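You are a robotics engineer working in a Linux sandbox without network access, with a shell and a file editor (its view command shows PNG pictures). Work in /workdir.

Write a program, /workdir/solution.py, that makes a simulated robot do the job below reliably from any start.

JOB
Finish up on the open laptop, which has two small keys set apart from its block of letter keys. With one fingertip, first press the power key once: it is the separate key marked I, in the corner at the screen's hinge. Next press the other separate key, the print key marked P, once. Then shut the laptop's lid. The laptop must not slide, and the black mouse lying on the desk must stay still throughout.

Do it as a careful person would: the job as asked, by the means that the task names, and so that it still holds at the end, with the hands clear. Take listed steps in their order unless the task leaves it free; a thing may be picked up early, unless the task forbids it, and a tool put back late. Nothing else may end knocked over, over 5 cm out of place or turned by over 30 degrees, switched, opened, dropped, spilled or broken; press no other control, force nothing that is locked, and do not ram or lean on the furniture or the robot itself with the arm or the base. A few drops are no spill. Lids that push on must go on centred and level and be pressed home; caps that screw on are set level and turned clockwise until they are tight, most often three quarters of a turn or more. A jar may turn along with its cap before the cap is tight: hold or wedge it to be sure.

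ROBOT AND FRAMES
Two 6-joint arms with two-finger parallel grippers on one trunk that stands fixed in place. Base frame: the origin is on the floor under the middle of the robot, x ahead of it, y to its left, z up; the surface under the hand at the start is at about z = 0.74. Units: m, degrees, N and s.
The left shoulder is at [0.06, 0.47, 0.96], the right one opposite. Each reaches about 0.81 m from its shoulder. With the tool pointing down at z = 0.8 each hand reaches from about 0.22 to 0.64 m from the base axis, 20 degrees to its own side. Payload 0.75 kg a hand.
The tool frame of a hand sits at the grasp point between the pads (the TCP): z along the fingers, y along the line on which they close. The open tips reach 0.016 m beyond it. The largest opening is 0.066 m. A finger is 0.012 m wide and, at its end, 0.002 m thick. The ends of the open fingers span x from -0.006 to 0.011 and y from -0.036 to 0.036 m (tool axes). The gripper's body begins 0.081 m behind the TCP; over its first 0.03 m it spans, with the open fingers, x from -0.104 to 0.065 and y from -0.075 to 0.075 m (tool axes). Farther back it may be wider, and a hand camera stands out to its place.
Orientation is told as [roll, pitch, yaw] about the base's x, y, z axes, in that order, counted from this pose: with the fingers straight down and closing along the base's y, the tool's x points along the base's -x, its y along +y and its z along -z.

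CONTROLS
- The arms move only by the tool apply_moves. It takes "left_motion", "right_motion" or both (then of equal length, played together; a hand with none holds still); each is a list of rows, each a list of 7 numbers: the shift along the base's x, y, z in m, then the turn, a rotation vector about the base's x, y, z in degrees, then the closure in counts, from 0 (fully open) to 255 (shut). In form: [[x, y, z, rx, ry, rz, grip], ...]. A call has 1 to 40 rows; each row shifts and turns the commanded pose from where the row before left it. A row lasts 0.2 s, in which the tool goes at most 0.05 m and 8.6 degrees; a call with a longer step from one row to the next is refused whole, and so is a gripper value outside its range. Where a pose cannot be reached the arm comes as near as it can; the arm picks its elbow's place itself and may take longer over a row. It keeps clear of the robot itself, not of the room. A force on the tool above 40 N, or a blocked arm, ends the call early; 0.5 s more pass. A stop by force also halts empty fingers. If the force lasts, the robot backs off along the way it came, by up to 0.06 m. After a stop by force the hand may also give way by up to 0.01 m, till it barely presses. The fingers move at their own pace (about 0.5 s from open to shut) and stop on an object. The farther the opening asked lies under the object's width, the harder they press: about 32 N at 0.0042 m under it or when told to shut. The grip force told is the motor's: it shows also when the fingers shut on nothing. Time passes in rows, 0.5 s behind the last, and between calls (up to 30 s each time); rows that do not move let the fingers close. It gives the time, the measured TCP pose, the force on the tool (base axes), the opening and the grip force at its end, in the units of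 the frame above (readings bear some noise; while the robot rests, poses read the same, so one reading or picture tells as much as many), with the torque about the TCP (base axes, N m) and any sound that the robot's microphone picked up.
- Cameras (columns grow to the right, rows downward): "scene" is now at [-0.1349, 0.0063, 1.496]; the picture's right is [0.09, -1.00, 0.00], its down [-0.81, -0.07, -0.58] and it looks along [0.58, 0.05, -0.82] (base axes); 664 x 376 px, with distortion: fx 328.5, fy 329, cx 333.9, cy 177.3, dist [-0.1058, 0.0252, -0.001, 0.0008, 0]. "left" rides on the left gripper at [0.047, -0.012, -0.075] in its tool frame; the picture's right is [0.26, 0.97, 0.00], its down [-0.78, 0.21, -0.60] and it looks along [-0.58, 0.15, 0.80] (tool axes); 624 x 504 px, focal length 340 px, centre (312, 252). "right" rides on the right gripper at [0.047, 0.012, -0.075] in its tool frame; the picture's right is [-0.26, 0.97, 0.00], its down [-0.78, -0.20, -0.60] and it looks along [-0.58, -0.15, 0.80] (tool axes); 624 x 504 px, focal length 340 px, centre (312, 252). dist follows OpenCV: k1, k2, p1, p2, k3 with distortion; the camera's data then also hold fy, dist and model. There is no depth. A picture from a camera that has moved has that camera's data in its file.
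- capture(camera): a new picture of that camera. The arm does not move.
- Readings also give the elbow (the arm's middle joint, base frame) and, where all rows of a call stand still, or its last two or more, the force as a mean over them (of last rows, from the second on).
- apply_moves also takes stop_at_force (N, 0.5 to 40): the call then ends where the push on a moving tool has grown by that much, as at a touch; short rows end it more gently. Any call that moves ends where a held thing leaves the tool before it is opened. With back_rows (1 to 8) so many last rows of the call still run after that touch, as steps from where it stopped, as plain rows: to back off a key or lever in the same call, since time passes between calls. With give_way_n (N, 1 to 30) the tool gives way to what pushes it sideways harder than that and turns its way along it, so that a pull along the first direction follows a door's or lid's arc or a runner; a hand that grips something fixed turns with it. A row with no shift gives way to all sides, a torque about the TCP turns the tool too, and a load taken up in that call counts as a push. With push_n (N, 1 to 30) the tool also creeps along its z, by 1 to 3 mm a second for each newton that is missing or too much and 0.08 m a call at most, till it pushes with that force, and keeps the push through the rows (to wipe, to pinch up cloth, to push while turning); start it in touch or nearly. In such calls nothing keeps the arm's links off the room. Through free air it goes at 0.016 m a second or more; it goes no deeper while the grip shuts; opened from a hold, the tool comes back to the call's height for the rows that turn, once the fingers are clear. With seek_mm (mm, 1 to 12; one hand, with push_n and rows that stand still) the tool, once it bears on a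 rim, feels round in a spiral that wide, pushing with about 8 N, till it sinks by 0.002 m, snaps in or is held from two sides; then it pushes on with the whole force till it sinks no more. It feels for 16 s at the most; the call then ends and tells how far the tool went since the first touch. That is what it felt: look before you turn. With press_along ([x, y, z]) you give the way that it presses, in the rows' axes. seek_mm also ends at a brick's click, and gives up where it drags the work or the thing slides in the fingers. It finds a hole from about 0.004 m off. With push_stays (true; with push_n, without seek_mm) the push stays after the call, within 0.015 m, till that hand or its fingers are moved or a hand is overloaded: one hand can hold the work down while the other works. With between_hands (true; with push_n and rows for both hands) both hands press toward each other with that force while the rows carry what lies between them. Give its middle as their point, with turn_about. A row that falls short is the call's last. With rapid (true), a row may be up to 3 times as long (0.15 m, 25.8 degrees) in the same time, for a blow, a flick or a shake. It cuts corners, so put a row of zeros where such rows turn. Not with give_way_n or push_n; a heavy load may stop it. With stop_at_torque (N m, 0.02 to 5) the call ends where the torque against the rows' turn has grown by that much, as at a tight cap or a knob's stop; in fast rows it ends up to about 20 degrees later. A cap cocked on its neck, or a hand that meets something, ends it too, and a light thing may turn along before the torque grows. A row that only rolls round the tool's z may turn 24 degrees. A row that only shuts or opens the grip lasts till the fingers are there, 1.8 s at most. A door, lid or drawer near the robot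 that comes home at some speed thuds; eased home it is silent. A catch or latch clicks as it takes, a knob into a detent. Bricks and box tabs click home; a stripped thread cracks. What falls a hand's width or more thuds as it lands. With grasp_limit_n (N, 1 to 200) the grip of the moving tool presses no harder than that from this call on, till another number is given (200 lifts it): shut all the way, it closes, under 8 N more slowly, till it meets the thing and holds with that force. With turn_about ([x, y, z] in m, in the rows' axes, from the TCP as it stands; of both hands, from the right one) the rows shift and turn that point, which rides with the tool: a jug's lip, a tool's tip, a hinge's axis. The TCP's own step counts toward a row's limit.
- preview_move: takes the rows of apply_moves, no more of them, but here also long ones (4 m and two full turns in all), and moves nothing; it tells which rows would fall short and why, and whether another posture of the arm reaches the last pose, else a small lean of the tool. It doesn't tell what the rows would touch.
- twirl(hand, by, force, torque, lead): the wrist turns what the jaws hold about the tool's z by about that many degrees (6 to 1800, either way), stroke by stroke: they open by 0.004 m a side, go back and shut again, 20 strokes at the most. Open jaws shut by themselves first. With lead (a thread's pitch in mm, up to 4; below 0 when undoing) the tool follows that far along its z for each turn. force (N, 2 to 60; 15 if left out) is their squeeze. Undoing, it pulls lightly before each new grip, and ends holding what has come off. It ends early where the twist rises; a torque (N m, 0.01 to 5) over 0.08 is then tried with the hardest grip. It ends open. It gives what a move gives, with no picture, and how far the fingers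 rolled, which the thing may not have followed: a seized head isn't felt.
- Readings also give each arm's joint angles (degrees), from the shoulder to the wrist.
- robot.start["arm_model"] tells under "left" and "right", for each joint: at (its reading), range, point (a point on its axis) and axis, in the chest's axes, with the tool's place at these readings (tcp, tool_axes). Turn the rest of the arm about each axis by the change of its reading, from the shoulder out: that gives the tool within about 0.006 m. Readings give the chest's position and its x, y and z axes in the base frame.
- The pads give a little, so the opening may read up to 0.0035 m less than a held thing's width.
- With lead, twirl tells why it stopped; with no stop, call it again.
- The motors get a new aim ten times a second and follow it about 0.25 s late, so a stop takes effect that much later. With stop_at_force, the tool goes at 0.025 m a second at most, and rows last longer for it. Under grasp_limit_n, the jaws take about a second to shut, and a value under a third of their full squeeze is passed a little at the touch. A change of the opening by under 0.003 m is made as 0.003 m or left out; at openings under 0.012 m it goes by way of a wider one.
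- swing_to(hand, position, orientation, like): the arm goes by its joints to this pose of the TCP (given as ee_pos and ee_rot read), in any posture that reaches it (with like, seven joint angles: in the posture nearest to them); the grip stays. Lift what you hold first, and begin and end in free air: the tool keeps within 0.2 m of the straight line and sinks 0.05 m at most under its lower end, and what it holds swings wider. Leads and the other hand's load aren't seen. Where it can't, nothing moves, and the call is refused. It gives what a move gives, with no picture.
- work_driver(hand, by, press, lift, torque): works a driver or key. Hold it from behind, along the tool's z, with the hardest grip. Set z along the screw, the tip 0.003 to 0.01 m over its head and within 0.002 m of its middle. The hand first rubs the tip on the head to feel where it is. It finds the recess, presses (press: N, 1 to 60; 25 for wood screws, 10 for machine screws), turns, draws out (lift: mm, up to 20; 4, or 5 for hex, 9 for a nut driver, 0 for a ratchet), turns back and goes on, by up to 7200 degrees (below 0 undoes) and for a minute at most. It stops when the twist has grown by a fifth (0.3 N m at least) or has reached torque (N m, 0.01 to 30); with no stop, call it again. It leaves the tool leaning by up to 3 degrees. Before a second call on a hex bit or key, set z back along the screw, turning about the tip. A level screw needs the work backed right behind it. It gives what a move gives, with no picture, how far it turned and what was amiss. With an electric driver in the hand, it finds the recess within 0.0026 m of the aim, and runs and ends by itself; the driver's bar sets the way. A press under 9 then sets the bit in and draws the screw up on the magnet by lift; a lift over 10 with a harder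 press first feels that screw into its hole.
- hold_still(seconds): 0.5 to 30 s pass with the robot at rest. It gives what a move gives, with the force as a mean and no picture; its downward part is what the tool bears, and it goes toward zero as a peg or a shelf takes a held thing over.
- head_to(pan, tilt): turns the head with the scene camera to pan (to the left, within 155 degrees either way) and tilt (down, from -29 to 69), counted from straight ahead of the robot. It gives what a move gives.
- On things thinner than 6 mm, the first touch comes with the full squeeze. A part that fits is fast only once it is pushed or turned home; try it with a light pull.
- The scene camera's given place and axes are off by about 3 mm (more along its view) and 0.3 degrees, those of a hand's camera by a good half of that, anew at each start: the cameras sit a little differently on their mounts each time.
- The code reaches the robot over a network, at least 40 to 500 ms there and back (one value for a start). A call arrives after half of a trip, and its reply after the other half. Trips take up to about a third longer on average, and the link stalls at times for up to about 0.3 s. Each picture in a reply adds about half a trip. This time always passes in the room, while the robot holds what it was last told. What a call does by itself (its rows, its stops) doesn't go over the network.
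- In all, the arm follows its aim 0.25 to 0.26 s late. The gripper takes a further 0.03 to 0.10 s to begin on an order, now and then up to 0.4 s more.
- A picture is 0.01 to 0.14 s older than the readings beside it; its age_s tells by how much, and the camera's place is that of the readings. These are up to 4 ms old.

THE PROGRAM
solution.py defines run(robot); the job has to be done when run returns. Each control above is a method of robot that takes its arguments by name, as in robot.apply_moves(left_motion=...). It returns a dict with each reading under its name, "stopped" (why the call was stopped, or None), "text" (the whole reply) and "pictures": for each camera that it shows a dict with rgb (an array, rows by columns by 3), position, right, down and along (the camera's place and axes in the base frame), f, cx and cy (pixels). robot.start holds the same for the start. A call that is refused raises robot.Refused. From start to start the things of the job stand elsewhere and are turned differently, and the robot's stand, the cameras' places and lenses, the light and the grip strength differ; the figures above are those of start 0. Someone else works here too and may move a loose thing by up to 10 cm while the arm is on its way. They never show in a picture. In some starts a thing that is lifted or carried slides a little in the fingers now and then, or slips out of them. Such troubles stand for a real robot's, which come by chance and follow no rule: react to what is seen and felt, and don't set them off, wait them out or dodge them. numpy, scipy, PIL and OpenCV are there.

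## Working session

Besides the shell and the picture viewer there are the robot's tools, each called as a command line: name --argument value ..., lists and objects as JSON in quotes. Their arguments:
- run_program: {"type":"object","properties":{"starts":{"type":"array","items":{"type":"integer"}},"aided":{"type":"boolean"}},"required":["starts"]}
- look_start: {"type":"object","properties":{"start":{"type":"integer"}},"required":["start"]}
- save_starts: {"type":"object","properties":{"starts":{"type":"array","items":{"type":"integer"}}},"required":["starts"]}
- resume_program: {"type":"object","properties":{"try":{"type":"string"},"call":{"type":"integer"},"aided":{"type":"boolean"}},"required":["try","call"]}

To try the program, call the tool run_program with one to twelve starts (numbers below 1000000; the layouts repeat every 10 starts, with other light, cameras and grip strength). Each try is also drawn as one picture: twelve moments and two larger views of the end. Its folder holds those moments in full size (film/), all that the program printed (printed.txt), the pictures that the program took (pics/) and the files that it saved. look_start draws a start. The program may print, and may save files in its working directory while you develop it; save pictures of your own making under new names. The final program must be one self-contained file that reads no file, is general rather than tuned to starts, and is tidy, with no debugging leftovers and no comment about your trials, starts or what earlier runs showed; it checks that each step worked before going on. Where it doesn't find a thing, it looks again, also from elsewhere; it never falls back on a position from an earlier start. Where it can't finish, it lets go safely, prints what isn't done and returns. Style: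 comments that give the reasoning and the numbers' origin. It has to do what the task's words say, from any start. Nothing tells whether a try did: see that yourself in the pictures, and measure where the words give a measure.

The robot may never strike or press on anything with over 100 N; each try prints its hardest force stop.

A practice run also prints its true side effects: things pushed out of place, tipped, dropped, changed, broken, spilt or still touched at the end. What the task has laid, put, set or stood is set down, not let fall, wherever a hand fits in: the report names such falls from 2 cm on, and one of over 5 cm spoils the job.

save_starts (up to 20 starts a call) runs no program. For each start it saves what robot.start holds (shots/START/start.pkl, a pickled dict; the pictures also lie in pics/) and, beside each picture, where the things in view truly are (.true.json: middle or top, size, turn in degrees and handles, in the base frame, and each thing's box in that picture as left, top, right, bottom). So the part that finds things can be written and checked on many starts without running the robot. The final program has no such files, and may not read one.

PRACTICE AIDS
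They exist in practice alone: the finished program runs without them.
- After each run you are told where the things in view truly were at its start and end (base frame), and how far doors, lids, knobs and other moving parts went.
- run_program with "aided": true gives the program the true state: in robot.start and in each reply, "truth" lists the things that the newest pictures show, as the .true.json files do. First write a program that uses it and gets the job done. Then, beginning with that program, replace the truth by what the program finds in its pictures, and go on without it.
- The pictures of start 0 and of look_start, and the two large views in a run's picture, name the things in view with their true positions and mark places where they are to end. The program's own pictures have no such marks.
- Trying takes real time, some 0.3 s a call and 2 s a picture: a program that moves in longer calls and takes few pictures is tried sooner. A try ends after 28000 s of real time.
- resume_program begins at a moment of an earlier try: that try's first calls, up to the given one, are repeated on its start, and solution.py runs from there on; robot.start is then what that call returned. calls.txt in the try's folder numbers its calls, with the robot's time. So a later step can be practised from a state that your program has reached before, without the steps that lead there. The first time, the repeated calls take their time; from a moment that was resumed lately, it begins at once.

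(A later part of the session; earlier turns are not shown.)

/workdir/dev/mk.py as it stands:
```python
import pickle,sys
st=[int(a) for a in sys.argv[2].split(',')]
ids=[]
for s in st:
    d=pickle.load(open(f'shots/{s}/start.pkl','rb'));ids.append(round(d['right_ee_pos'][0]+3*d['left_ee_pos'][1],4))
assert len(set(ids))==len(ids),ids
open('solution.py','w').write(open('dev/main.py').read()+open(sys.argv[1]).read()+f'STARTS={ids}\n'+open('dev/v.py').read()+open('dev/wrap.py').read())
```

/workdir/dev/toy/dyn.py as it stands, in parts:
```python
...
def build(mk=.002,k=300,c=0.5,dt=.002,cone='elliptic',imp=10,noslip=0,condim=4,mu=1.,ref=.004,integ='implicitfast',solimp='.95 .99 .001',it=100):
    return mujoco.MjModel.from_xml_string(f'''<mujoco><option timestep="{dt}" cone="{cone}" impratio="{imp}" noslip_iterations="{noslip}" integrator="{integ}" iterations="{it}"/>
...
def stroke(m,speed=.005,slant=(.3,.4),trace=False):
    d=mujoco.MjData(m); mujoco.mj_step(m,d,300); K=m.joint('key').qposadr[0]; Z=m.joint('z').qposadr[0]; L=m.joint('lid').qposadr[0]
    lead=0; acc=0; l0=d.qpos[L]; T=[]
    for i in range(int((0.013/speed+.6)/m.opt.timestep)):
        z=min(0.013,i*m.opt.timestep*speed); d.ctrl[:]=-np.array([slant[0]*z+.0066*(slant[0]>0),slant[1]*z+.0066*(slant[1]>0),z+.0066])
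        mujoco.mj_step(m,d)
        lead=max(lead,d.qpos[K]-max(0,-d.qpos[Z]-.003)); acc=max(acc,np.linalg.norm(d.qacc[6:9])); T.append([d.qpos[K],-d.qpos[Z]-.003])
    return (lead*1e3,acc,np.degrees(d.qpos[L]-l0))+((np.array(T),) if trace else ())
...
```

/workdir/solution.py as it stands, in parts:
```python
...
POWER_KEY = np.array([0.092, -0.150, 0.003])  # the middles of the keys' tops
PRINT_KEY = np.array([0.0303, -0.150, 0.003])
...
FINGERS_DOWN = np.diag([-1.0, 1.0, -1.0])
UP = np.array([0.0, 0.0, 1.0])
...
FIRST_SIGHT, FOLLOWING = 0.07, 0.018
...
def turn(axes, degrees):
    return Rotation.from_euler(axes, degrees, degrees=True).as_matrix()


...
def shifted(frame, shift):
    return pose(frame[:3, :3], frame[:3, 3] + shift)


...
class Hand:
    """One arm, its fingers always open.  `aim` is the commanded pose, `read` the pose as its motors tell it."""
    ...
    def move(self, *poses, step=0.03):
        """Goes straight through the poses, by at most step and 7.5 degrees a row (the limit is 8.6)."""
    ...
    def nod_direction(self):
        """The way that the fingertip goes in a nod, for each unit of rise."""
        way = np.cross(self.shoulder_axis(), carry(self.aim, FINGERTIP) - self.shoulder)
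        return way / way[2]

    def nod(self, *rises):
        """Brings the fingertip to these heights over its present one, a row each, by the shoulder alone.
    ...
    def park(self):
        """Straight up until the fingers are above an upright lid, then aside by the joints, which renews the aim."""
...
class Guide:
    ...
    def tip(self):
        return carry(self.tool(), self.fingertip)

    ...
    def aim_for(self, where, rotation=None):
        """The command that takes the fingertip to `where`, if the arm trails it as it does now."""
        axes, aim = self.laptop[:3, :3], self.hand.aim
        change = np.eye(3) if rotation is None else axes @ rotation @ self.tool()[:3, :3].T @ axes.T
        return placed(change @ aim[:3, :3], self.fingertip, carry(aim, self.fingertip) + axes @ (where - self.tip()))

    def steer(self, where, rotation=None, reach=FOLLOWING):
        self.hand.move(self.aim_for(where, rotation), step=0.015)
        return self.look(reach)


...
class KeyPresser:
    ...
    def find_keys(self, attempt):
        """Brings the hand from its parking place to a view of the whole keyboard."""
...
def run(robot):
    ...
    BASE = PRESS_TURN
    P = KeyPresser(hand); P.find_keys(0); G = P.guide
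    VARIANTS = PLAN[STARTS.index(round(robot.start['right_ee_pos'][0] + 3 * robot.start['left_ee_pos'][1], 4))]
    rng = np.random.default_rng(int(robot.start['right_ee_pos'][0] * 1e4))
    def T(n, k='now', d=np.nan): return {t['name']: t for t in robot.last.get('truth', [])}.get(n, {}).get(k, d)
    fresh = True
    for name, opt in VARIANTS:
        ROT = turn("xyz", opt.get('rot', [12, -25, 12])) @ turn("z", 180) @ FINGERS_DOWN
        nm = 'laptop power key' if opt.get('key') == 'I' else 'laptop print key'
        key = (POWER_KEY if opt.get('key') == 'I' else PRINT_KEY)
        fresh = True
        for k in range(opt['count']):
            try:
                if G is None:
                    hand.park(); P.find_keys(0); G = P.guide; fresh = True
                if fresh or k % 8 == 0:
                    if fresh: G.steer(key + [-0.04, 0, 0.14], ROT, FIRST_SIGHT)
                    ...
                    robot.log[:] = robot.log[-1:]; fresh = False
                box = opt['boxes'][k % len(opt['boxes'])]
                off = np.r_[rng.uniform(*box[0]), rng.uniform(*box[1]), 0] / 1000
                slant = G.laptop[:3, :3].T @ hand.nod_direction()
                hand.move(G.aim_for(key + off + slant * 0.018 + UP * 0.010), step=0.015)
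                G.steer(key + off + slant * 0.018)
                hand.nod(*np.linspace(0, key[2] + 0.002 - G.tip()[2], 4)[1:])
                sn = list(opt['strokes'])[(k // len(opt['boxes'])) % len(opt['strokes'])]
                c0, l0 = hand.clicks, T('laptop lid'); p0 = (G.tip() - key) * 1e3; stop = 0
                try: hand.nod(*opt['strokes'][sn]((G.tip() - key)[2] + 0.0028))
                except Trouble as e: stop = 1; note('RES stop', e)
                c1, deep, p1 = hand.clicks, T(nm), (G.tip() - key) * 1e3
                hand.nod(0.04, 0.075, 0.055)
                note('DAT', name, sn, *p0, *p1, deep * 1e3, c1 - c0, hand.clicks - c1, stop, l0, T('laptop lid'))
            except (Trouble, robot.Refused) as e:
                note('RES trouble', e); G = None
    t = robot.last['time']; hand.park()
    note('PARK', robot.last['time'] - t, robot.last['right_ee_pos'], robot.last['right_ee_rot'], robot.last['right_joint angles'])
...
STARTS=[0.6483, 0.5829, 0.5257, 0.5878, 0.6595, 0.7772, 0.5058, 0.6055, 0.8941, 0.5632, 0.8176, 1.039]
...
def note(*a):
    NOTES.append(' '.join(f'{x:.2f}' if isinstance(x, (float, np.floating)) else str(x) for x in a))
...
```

```bash
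cd /workdir/dev/toy && cat > cmp.py <<'E'
from dyn import *
mujoco.set_mju_user_warning(lambda m:None)
rng=np.random.default_rng(0)
names='mk k c dt cone imp noslip condim mu ref integ solimp it'.split()
rows=[l for f in('a.txt','b.txt') for l in open(f) if '[' in l]
import collections
tot=collections.defaultdict(list)
for l in rows:
    a=l.split('[')[0].split(); r=[float(v) for v in l.split('[')[1].strip(' ]\n').split()]
    if not (1.5<r[0]<8 and r[1]<400): continue
    p=dict(zip(names,[*map(float,a[:4]),a[4],int(a[5]),int(a[6]),int(a[7]),float(a[8]),float(a[9]),a[10],' '.join(a[11:14]),int(a[14])]))
    m=build(**p); out=[]
    for sp in (.005,.05):
        for sl in ((.3,.4),(.06,.08),(.006,.008)):
            n=sum(stroke(m,sp*rng.uniform(.8,1.2),np.array(sl)*rng.uniform(.8,1.2,2))[0]>1.5 for _ in range(6)); out.append(n); tot[sp,sl].append(n)
    print(l.split('[')[0],out)
for k,v in tot.items(): print(k,np.mean(v)/6)
E
timeout 550 python cmp.py | tail -60
```

```text
0.002 200 0.1 0.004 pyramidal 100 10 6 2.5 0.02 Euler .99 .999 .001 30  [np.int64(4), np.int64(6), np.int64(6), np.int64(1), np.int64(6), np.int64(6)]
0.005 800 0.5 0.004 pyramidal 10 3 4 0.7 0.004 Euler .999 .9999 .001 100  [np.int64(1), np.int64(0), np.int64(0), np.int64(0), np.int64(0), np.int64(0)]
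0.001 800 2.0 0.004 elliptic 10 1 3 2.5 0.004 implicitfast .999 .9999 .001 100  [np.int64(6), np.int64(6), np.int64(6), np.int64(6), np.int64(6), np.int64(4)]
0.0005 800 0.1 0.001 elliptic 1 10 4 2.5 0.02 implicitfast .9 .95 .001 100  [np.int64(6), np.int64(6), np.int64(6), np.int64(2), np.int64(4), np.int64(6)]
0.01 100 0.5 0.004 elliptic 100 3 6 1.0 0.02 implicitfast .999 .9999 .001 10  [np.int64(6), np.int64(6), np.int64(6), np.int64(2), np.int64(2), np.int64(3)]
0.0005 100 0.1 0.004 elliptic 100 10 3 0.7 0.02 implicitfast .999 .9999 .001 30  [np.int64(6), np.int64(6), np.int64(6), np.int64(6), np.int64(6), np.int64(6)]
0.005 800 0.5 0.004 pyramidal 10 10 6 0.7 0.02 Euler .9 .95 .001 10  [np.int64(3), np.int64(6), np.int64(6), np.int64(2), np.int64(4), np.int64(4)]
0.001 800 0.5 0.002 pyramidal 100 0 3 1.0 0.004 implicitfast .9 .95 .001 30  [np.int64(3), np.int64(0), np.int64(0), np.int64(0), np.int64(0), np.int64(0)]
0.0005 800 2.0 0.004 pyramidal 10 1 4 2.5 0.01 Euler .95 .99 .001 100  [np.int64(6), np.int64(6), np.int64(6), np.int64(6), np.int64(6), np.int64(6)]
0.001 800 0.5 0.002 pyramidal 10 10 3 2.5 0.01 implicitfast .95 .99 .001 30  [np.int64(6), np.int64(6), np.int64(6), np.int64(6), np.int64(6), np.int64(6)]
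0.002 400 0.5 0.004 elliptic 1 3 6 1.0 0.02 implicitfast .99 .999 .001 10  [np.int64(4), np.int64(6), np.int64(4), np.int64(0), np.int64(1), np.int64(1)]
0.001 800 2.0 0.004 pyramidal 100 3 3 1.5 0.01 implicitfast .95 .99 .001 30  [np.int64(6), np.int64(6), np.int64(6), np.int64(6), np.int64(6), np.int64(6)]
0.0005 800 2.0 0.004 elliptic 10 3 4 1.5 0.01 Euler .99 .999 .001 100  [np.int64(6), np.int64(6), np.int64(6), np.int64(6), np.int64(6), np.int64(6)]
0.001 800 2.0 0.004 pyramidal 10 10 3 0.7 0.01 Euler .999 .9999 .001 30  [np.int64(6), np.int64(6), np.int64(6), np.int64(6), np.int64(6), np.int64(6)]
0.0005 800 2.0 0.004 elliptic 1 10 6 2.5 0.004 implicitfast .999 .9999 .001 30  [np.int64(6), np.int64(6), np.int64(6), np.int64(6), np.int64(6), np.int64(6)]
0.001 100 0.5 0.001 pyramidal 100 3 6 2.5 0.002 Euler .999 .9999 .001 10  [np.int64(6), np.int64(6), np.int64(6), np.int64(6), np.int64(6), np.int64(5)]
0.002 800 2.0 0.002 pyramidal 10 1 4 1.0 0.01 Euler .999 .9999 .001 10  [np.int64(6), np.int64(4), np.int64(1), np.int64(5), np.int64(0), np.int64(0)]
0.0005 200 0.1 0.002 pyramidal 100 10 4 2.5 0.002 Euler .99 .999 .001 10  [np.int64(4), np.int64(0), np.int64(0), np.int64(2), np.int64(0), np.int64(0)]
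0.002 400 0.5 0.004 elliptic 10 0 6 1.0 0.004 implicitfast .999 .9999 .001 30  [np.int64(6), np.int64(0), np.int64(0), np.int64(0), np.int64(0), np.int64(0)]
0.001 800 2.0 0.004 elliptic 1 0 6 0.7 0.004 implicitfast .999 .9999 .001 30  [np.int64(6), np.int64(1), np.int64(0), np.int64(1), np.int64(0), np.int64(0)]
0.0005 800 0.1 0.001 elliptic 100 1 4 1.0 0.02 Euler .95 .99 .001 100  [np.int64(6), np.int64(6), np.int64(6), np.int64(3), np.int64(6), np.int64(6)]
0.01 400 0.5 0.004 elliptic 10 10 3 1.5 0.01 implicitfast .999 .9999 .001 10  [np.int64(5), np.int64(4), np.int64(1), np.int64(0), np.int64(0), np.int64(1)]
0.0005 200 0.1 0.002 pyramidal 100 10 6 2.5 0.02 implicitfast .999 .9999 .001 100  [np.int64(6), np.int64(6), np.int64(6), np.int64(6), np.int64(6), np.int64(6)]
0.005 800 0.5 0.004 elliptic 1 3 3 2.5 0.01 Euler .999 .9999 .001 100  [np.int64(5), np.int64(4), np.int64(5), np.int64(0), np.int64(0), np.int64(0)]
0.002 200 0.1 0.004 pyramidal 10 1 4 1.5 0.02 Euler .999 .9999 .001 100  [np.int64(5), np.int64(6), np.int64(6), np.int64(0), np.int64(6), np.int64(6)]
0.001 800 0.5 0.002 elliptic 1 10 3 1.5 0.02 implicitfast .999 .9999 .001 30  [np.int64(6), np.int64(6), np.int64(6), np.int64(6), np.int64(6), np.int64(6)]
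0.002 800 2.0 0.001 elliptic 10 1 3 1.5 0.002 Euler .999 .9999 .001 10  [np.int64(3), np.int64(2), np.int64(3), np.int64(5), np.int64(1), np.int64(0)]
0.001 400 0.0 0.001 pyramidal 100 10 6 1.5 0.002 implicitfast .99 .999 .001 10  [np.int64(6), np.int64(4), np.int64(0), np.int64(5), np.int64(1), np.int64(0)]
0.0005 800 2.0 0.004 pyramidal 1 3 6 0.7 0.01 Euler .95 .99 .001 30  [np.int64(6), np.int64(6), np.int64(6), np.int64(6), np.int64(6), np.int64(6)]
0.002 400 0.5 0.004 pyramidal 100 1 3 1.5 0.02 Euler .9 .95 .001 10  [np.int64(6), np.int64(6), np.int64(6), np.int64(6), np.int64(6), np.int64(6)]
0.001 800 0.5 0.002 elliptic 1 0 3 1.0 0.02 Euler .99 .999 .001 100  [np.int64(6), np.int64(6), np.int64(6), np.int64(6), np.int64(6), np.int64(6)]
0.005 800 0.5 0.004 pyramidal 10 1 3 1.0 0.004 implicitfast .99 .999 .001 100  [np.int64(4), np.int64(0), np.int64(0), np.int64(1), np.int64(0), np.int64(0)]
0.001 800 0.5 0.002 elliptic 1 3 3 1.0 0.01 Euler .999 .9999 .001 10  [np.int64(6), np.int64(6), np.int64(6), np.int64(6), np.int64(6), np.int64(6)]
0.001 400 0.1 0.002 pyramidal 100 3 4 1.0 0.01 implicitfast .9 .95 .001 30  [np.int64(6), np.int64(6), np.int64(6), np.int64(2), 0, 0]
0.01 100 0.0 0.002 pyramidal 100 10 6 1.0 0.002 implicitfast .99 .999 .001 10  [np.int64(4), np.int64(2), np.int64(1), np.int64(6), np.int64(1), np.int64(0)]
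0.002 400 0.0 0.002 elliptic 10 10 6 1.5 0.004 Euler .999 .9999 .001 10  [np.int64(4), np.int64(2), np.int64(2), np.int64(1), np.int64(0), np.int64(0)]
0.0005 800 0.1 0.001 elliptic 1 3 6 1.5 0.01 Euler .9 .95 .001 100  [np.int64(6), np.int64(6), np.int64(6), np.int64(3), np.int64(6), np.int64(6)]
0.0005 800 2.0 0.004 elliptic 10 3 4 1.5 0.004 implicitfast .95 .99 .001 10  [np.int64(6), np.int64(6), np.int64(6), np.int64(6), np.int64(6), np.int64(6)]
0.0005 800 2.0 0.004 elliptic 100 1 6 2.5 0.002 Euler .9 .95 .001 30  [np.int64(6), np.int64(6), np.int64(6), np.int64(6), np.int64(6), np.int64(6)]
0.0005 800 2.0 0.004 elliptic 1 1 3 0.7 0.002 implicitfast .99 .999 .001 10  [np.int64(6), np.int64(6), np.int64(6), np.int64(6), np.int64(6), np.int64(6)]
0.0005 800 0.0 0.001 pyramidal 100 0 4 0.7 0.01 Euler .99 .999 .001 30  [np.int64(6), np.int64(5), np.int64(5), np.int64(1), np.int64(0), np.int64(2)]
0.0005 800 0.1 0.001 elliptic 10 3 4 2.5 0.01 Euler .95 .99 .001 30  [np.int64(6), np.int64(6), np.int64(6), np.int64(6), np.int64(6), np.int64(6)]
0.002 200 5.0 0.002 pyramidal 100 3 4 1.5 0.01 implicitfast .99 .999 .001 10  [np.int64(2), np.int64(2), np.int64(3), np.int64(2), np.int64(1), np.int64(2)]
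0.002 400 5.0 0.004 elliptic 100 10 4 2.5 0.02 Euler .99 .999 .001 10  [np.int64(1), 0, 0, 0, 0, 0]
0.005 400 0.5 0.002 pyramidal 100 0 4 0.7 0.002 implicitfast .99 .999 .001 10  [np.int64(2), np.int64(3), np.int64(1), np.int64(2), np.int64(0), np.int64(0)]
0.001 800 0.5 0.002 pyramidal 100 1 6 2.5 0.02 Euler .9 .95 .001 30  [np.int64(6), np.int64(6), np.int64(6), np.int64(6), np.int64(6), np.int64(6)]
0.0005 800 2.0 0.004 pyramidal 1 10 3 0.7 0.02 implicitfast .99 .999 .001 10  [np.int64(6), np.int64(6), np.int64(6), np.int64(6), np.int64(4), np.int64(3)]
0.01 800 0.1 0.004 pyramidal 100 3 4 2.5 0.004 implicitfast .999 .9999 .001 10  [np.int64(6), np.int64(6), np.int64(6), np.int64(6), np.int64(5), np.int64(4)]
0.001 100 0.1 0.002 pyramidal 100 3 4 2.5 0.004 implicitfast .99 .999 .001 10  [np.int64(2), np.int64(0), np.int64(0), np.int64(2), np.int64(0), np.int64(0)]
0.0005 800 2.0 0.004 elliptic 10 3 6 1.5 0.02 implicitfast .99 .999 .001 100  [np.int64(6), np.int64(6), np.int64(6), np.int64(3), np.int64(6), np.int64(4)]
0.005 200 5.0 0.002 pyramidal 100 1 4 1.5 0.02 implicitfast .999 .9999 .001 10  [np.int64(6), np.int64(5), np.int64(3), np.int64(6), np.int64(3), np.int64(6)]
0.001 800 0.5 0.002 elliptic 1 1 3 1.5 0.01 Euler .99 .999 .001 10  [np.int64(6), np.int64(6), np.int64(6), np.int64(6), np.int64(6), np.int64(6)]
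0.005 800 0.5 0.004 pyramidal 10 3 3 2.5 0.02 implicitfast .99 .999 .001 30  [np.int64(6), np.int64(6), np.int64(6), np.int64(4), np.int64(6), np.int64(6)]
0.0005 800 0.1 0.001 elliptic 1 0 4 1.5 0.01 Euler .95 .99 .001 10  [np.int64(6), np.int64(6), np.int64(6), np.int64(5), np.int64(6), np.int64(6)]
(0.005, (0.3, 0.4)) 0.8682795698924731
(0.005, (0.06, 0.08)) 0.7768817204301075
(0.005, (0.006, 0.008)) 0.739247311827957
(0.05, (0.3, 0.4)) 0.6451612903225806
(0.05, (0.06, 0.08)) 0.6048387096774194
(0.05, (0.006, 0.008)) 0.6048387096774194
```

```bash
cd /workdir && cat > dev/exp29.py <<'E'

def run(robot):
    hands = left, hand = Hand(robot, "left"), Hand(robot, "right")
    for h in hands:
        h.park()
    P = KeyPresser(hand); P.find_keys(0); G = P.guide
    VARIANTS = PLAN[STARTS.index(round(robot.start['right_ee_pos'][0] + 3 * robot.start['left_ee_pos'][1], 4))]
    rng = np.random.default_rng(int(robot.start['right_ee_pos'][0] * 1e4))
    def T(n, k='now', d=np.nan): return {t['name']: t for t in robot.last.get('truth', [])}.get(n, {}).get(k, d)
    for name, opt in VARIANTS:
        ROT = turn("xyz", opt.get('rot', [12, -25, 12])) @ turn("z", 180) @ FINGERS_DOWN
        nm = 'laptop power key' if opt.get('key') == 'I' else 'laptop print key'
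        key = (POWER_KEY if opt.get('key') == 'I' else PRINT_KEY)
        fresh = True; names = list(opt['strokes'])
        for k in range(opt['count']):
            try:
                if G is None:
                    hand.park(); P.find_keys(0); G = P.guide; fresh = True
                if fresh or k % 10 == 0:
                    if fresh: G.steer(key + [-0.04, 0, 0.14], ROT, FIRST_SIGHT)
                    G.steer(key + [-0.012, 0, 0.075], ROT); G.steer(key + [0, 0, 0.045])
                    robot.log[:] = robot.log[-1:]; fresh = False
                if k % len(names) == 0: rng.shuffle(names)
                sn = names[k % len(names)]; way, gap, stroke = opt['strokes'][sn]
                if way is None: slant = G.laptop[:3, :3].T @ hand.nod_direction(); go = hand.nod
                else:
                    slant = np.array([*way, 1.0])
                    def go(*hs): hand.move(*[shifted(hand.aim, slant * h) for h in hs], step=0.049)
                off = np.r_[opt.get('off', (1, 1)), 0] / 1000
                if way is None:
                    hand.move(G.aim_for(key + off + slant * 0.018 + UP * 0.014), step=0.015); G.steer(key + off + slant * 0.018)
                else:
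                    hand.move(G.aim_for(key + off + slant * 0.034), step=0.015); G.steer(key + off + slant * 0.018)
                go(*np.linspace(0, key[2] + gap - G.tip()[2], 4)[1:])
                c0, l0 = hand.clicks, T('laptop lid'); p0 = (G.tip() - key) * 1e3; stop = 0
                try: go(*stroke((G.tip() - key)[2] + 0.0028))
                except Trouble as e: stop = 1; note('RES stop', sn, str(e)[60:130])
                c1, deep, p1 = hand.clicks, T(nm), (G.tip() - key) * 1e3
                hand.nod(0.04, 0.08, 0.068)
                note('DAT', name, sn, *p0, *p1, deep * 1e3, c1 - c0, hand.clicks - c1, stop, l0, T('laptop lid'))
            except (Trouble, robot.Refused) as e:
                note('RES trouble', str(e)[:100]); G = None
    hand.park()
def slow(over, step=0.001): return lambda now: np.linspace(0, -now - over, int(round((now + over) / step)) + 1)[1:]
def fast(over): return lambda now: [-now - over]
def tap(over): return lambda now: [-now - over, 0.01]
E
cat > dev/v.py <<'E'
S = dict(Ns=(None, .001, slow(0.008)), Vs=((0, 0), .001, slow(0.008)), Os=((-.2, -.25), .001, slow(0.008)), Nf=(None, .002, fast(0.009)), Vf=((0, 0), .002, fast(0.009)), T=(None, .002, tap(0.028)))
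I = ('I', dict(strokes=S, count=72, key='I'))
Pk = ('P15', dict(strokes=S, count=72, key='P', rot=[12, -15, 12]))
PLAN = [[I, Pk], [Pk, I]] * 6
E
cat > dev/sum.py <<'E'
import sys,numpy as np,collections
np.set_printoptions(precision=2,suppress=True,linewidth=200)
A=collections.defaultdict(list)
for f in sys.argv[1:]:
    for l in open(f+'/notes.txt'):
        if l.startswith('DAT'):
            r=l.split()[1:]; v=[float(x) for x in r[2:]]
            for k in ((r[1],''),(r[1],r[0]),('~'+f[-8:],r[0])): A[k].append(v)
        elif l.startswith('RES') and len(sys.argv)<9: print(f[-8:],l.strip()[:90])
for k in sorted(A):
    D=np.array(A[k]); on=D[:,7]+D[:,8]>0; d=D[on]
    if not on.any(): print(k,len(D),'no clicks'); continue
    ok=d[:,10]<104.3; dz=(d[:,2]-d[:,5])[:,None]
    print(*k,'n',len(D),'on',on.sum(),'dbl',(d[:,7]>1).sum(),'up',(d[:,8]>0).sum(),'stop',int(D[:,9].sum()),'z0 %.1f'%d[:,2].mean(),'end',d[:,3:6].mean(0),'sd',d[:,3:5].std(0),
      'move',(d[:,3:5]-d[:,:2]).mean(0),'dlid %.2f (%d)'%((d[ok,11]-d[ok,10]).mean() if ok.any() else -1,ok.sum()))
E
python dev/mk.py dev/exp29.py 1,3,5,7,9,4 && python -c "import ast;ast.parse(open('solution.py').read())"
```

```text
(no output)
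```

run_program --starts '[1,3,5,7,9,4]' --aided true

```text
start 1: the program ran to its end; ended at 1529 s after 1259 calls; force stops 18, the hardest at 40 N; side effects: laptop was pushed out of place; laptop cord was pushed out of place; picture: runs/029_start1/film.png
truly, at the start (base frame, m): laptop power key middle [0.472, -0.07, 0.759], slid to -0.0 (shut 0.0, open 0.003); laptop print key middle [0.41, -0.07, 0.759], slid to -0.0 (shut 0.0, open 0.003); laptop lid middle [0.524, 0.08, 0.88], turned to 100.2 degrees (shut 0.0, open 105.0); mouse middle [0.467, -0.17, 0.76], turned 19.0 degrees; desk mat middle [0.38, 0.0, 0.741], turned -90.0 degrees; laptop middle [0.38, 0.08, 0.751], turned -90.0 degrees
truly, at the end (base frame, m): laptop power key middle [0.596, -0.281, 0.762], slid to -0.0 (shut 0.0, open 0.003); laptop print key middle [0.539, -0.299, 0.775], slid to -0.0 (shut 0.0, open 0.003); laptop lid middle [0.63, -0.112, 0.867], turned to 104.1 degrees (shut 0.0, open 105.0); mouse middle [0.407, -0.22, 0.759], turned 13.0 degrees; laptop middle [0.463, -0.166, 0.773], turned -72.0 degrees; brush water cup middle [0.515, -0.365, 0.781], turned 0.0 degrees; newspaper middle [0.56, 0.52, 0.896], its own corners [[0.436, 0.712, 0.896], [0.429, 0.332, 0.896], [0.684, 0.328, 0.897], [0.691, 0.708, 0.897]], 100% lying open
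truly, parts that move: laptop power key slides from 0 (shut) to 3 (open) mm: -0 at the start, -0 to 3 on the way, -0 at the end; laptop print key slides from 0 (shut) to 3 (open) mm: -0 at the start, -0 to 3 on the way, -0 at the end; laptop lid turns from 0 (shut) to 105 (open) degrees: 100.2 at the start, 99.6 to 105 on the way, 104.1 at the end

start 3: the program ran to its end; ended at 1605 s after 1242 calls; force stops 15, the hardest at 61 N; side effects: none; picture: runs/029_start3/film.png
truly, at the start (base frame, m): laptop power key middle [0.472, -0.07, 0.759], slid to -0.0 (shut 0.0, open 0.003); laptop print key middle [0.41, -0.07, 0.759], slid to -0.0 (shut 0.0, open 0.003); laptop lid middle [0.524, 0.08, 0.88], turned to 100.1 degrees (shut 0.0, open 105.0); mouse middle [0.319, -0.184, 0.76], turned 131.0 degrees; laptop middle [0.38, 0.08, 0.751], turned -90.0 degrees; desk mat middle [0.38, 0.0, 0.741], turned -90.0 degrees; laptop cord middle [0.513, 0.225, 0.745]
truly, at the end (base frame, m): laptop print key middle [0.402, -0.087, 0.759], slid to -0.0 (shut 0.0, open 0.003); laptop lid middle [0.526, 0.062, 0.878], turned to 105.0 degrees (shut 0.0, open 105.0); mouse middle [0.307, -0.2, 0.76], turned 135.0 degrees; brush water cup middle [0.515, -0.365, 0.781], turned 0.0 degrees; newspaper middle [0.56, 0.52, 0.896], its own corners [[0.436, 0.712, 0.896], [0.429, 0.332, 0.896], [0.684, 0.328, 0.897], [0.691, 0.708, 0.897]], 100% lying open
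truly, parts that move: laptop power key slides from 0 (shut) to 3 (open) mm: -0 at the start, -0 to 3 on the way, -0 at the end; laptop print key slides from 0 (shut) to 3 (open) mm: -0 at the start, -0 to 3 on the way, -0 at the end; laptop lid turns from 0 (shut) to 105 (open) degrees: 100.1 at the start, 100.1 to 105 on the way, 105 at the end; card reader five key slides from 0 (shut) to 3 (open) mm: -0 at the start, -0 to -0 on the way, -0 at the end

start 5: the program ran to its end; ended at 2043 s after 1663 calls; force stops 14, the hardest at 40 N; side effects: laptop was pushed out of place; desk mat was pushed out of place; pattern sheet was pushed out of place; picture: runs/029_start5/film.png
truly, at the start (base frame, m): laptop power key middle [0.472, -0.07, 0.759], slid to -0.0 (shut 0.0, open 0.003); laptop print key middle [0.41, -0.07, 0.759], slid to -0.0 (shut 0.0, open 0.003); laptop lid middle [0.524, 0.08, 0.88], turned to 100.1 degrees (shut 0.0, open 105.0); mouse middle [0.334, -0.213, 0.76], turned 178.0 degrees; laptop middle [0.38, 0.08, 0.751], turned -90.0 degrees; desk mat middle [0.38, 0.0, 0.741], turned -90.0 degrees; laptop cord middle [0.513, 0.225, 0.745]
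truly, at the end (base frame, m): laptop power key middle [0.525, -0.172, 0.759], slid to -0.0 (shut 0.0, open 0.003); laptop print key middle [0.464, -0.18, 0.759], slid to -0.0 (shut 0.0, open 0.003); laptop lid middle [0.518, -0.022, 0.882], turned to 80.5 degrees (shut 0.0, open 105.0); mouse middle [0.28, -0.245, 0.76], turned -167.0 degrees; brush water cup middle [0.515, -0.365, 0.781], turned 0.0 degrees; newspaper middle [0.56, 0.52, 0.896], its own corners [[0.436, 0.712, 0.896], [0.429, 0.332, 0.896], [0.684, 0.328, 0.897], [0.691, 0.708, 0.897]], 100% lying open
truly, parts that move: laptop power key slides from 0 (shut) to 3 (open) mm: -0 at the start, -0 to 3 on the way, -0 at the end; laptop print key slides from 0 (shut) to 3 (open) mm: -0 at the start, -0 to 3 on the way, -0 at the end; laptop lid turns from 0 (shut) to 105 (open) degrees: 100.1 at the start, 73.2 to 105 on the way, 80.5 at the end

start 7: the program ran to its end; ended at 1286 s after 1124 calls; force stops 10, the hardest at 40 N; side effects: none; picture: runs/029_start7/film.png
truly, at the start (base frame, m): laptop power key middle [0.472, -0.07, 0.759], slid to -0.0 (shut 0.0, open 0.003); laptop print key middle [0.41, -0.07, 0.759], slid to -0.0 (shut 0.0, open 0.003); laptop lid middle [0.524, 0.08, 0.88], turned to 100.1 degrees (shut 0.0, open 105.0); mouse middle [0.327, -0.163, 0.76], turned 81.0 degrees; laptop middle [0.38, 0.08, 0.751], turned -90.0 degrees; desk mat middle [0.38, 0.0, 0.741], turned -90.0 degrees; laptop cord middle [0.513, 0.225, 0.745]
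truly, at the end (base frame, m): laptop print key middle [0.473, -0.011, 0.76], slid to -0.0 (shut 0.0, open 0.003); laptop lid middle [0.565, 0.16, 0.879], turned to 105.0 degrees (shut 0.0, open 105.0); mouse middle [0.369, -0.14, 0.76], turned 97.0 degrees; newspaper middle [0.56, 0.52, 0.896], its own corners [[0.436, 0.713, 0.896], [0.429, 0.333, 0.896], [0.684, 0.328, 0.897], [0.691, 0.708, 0.897]], 100% lying open; laptop middle [0.414, 0.13, 0.752], turned -79.0 degrees; brush water cup middle [0.515, -0.365, 0.781], turned 0.0 degrees
truly, parts that move: laptop power key slides from 0 (shut) to 3 (open) mm: -0 at the start, -0 to 3 on the way, -0 at the end; laptop print key slides from 0 (shut) to 3 (open) mm: -0 at the start, -0 to 3 on the way, -0 at the end; laptop lid turns from 0 (shut) to 105 (open) degrees: 100.1 at the start, 100.1 to 105 on the way, 105 at the end; card reader five key slides from 0 (shut) to 3 (open) mm: -0 at the start, -0 to -0 on the way, -0 at the end; card reader six key slides from 0 (shut) to 3 (open) mm: -0 at the start, -0 to -0 on the way, -0 at the end; card reader three key slides from 0 (shut) to 3 (open) mm: -0 at the start, -0 to -0 on the way, -0 at the end

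start 9: the program ran to its end; ended at 2053 s after 1876 calls; force stops 15, the hardest at 40 N; side effects: mouse tipped; desk mat was pushed out of place; laptop was pushed out of place; mouse was pushed out of place; pattern sheet was pushed out of place; picture: runs/029_start9/film.png
truly, at the start (base frame, m): laptop power key middle [0.472, -0.07, 0.759], slid to -0.0 (shut 0.0, open 0.003); laptop print key middle [0.41, -0.07, 0.759], slid to -0.0 (shut 0.0, open 0.003); laptop lid middle [0.524, 0.08, 0.88], turned to 100.2 degrees (shut 0.0, open 105.0); mouse middle [0.482, -0.222, 0.76], turned -8.0 degrees; laptop middle [0.38, 0.08, 0.751], turned -90.0 degrees; desk mat middle [0.38, 0.0, 0.741], turned -90.0 degrees
truly, at the end (base frame, m): laptop power key middle [0.517, -0.167, 0.759], slid to -0.0 (shut 0.0, open 0.003); laptop print key middle [0.456, -0.179, 0.759], slid to -0.0 (shut 0.0, open 0.003); laptop lid middle [0.499, -0.018, 0.882], turned to 80.3 degrees (shut 0.0, open 105.0); mouse middle [0.419, -0.297, 0.76], turned 155.0 degrees; brush water cup middle [0.515, -0.365, 0.781], turned 0.0 degrees; newspaper middle [0.56, 0.52, 0.896], its own corners [[0.436, 0.712, 0.896], [0.429, 0.332, 0.896], [0.684, 0.328, 0.897], [0.691, 0.708, 0.897]], 100% lying open
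truly, parts that move: laptop power key slides from 0 (shut) to 3 (open) mm: -0 at the start, -0 to 3 on the way, -0 at the end; laptop print key slides from 0 (shut) to 3 (open) mm: -0 at the start, -0 to 3 on the way, -0 at the end; laptop lid turns from 0 (shut) to 105 (open) degrees: 100.2 at the start, 69.5 to 105 on the way, 80.3 at the end

start 4: the program ran to its end; ended at 1770 s after 1480 calls; force stops 36, the hardest at 46 N; side effects: desk mat was pushed out of place; picture: runs/029_start4/film.png
truly, at the start (base frame, m): laptop power key middle [0.522, -0.07, 0.759], slid to -0.0 (shut 0.0, open 0.003); laptop print key middle [0.46, -0.07, 0.759], slid to -0.0 (shut 0.0, open 0.003); laptop lid middle [0.574, 0.08, 0.88], turned to 100.2 degrees (shut 0.0, open 105.0); mouse middle [0.501, -0.194, 0.76], turned 63.0 degrees; laptop middle [0.43, 0.08, 0.751], turned -90.0 degrees; desk mat middle [0.43, 0.0, 0.741], turned -90.0 degrees
truly, at the end (base frame, m): laptop lid middle [0.614, 0.142, 0.877], turned to 105.0 degrees (shut 0.0, open 105.0); mouse middle [0.557, -0.16, 0.76], turned 67.0 degrees
truly, parts that move: laptop power key slides from 0 (shut) to 3 (open) mm: -0 at the start, -0 to 3 on the way, -0 at the end; laptop print key slides from 0 (shut) to 3 (open) mm: -0 at the start, -0 to 3 on the way, -0 at the end; laptop lid turns from 0 (shut) to 105 (open) degrees: 100.2 at the start, 100.2 to 105 on the way, 105 at the end
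```

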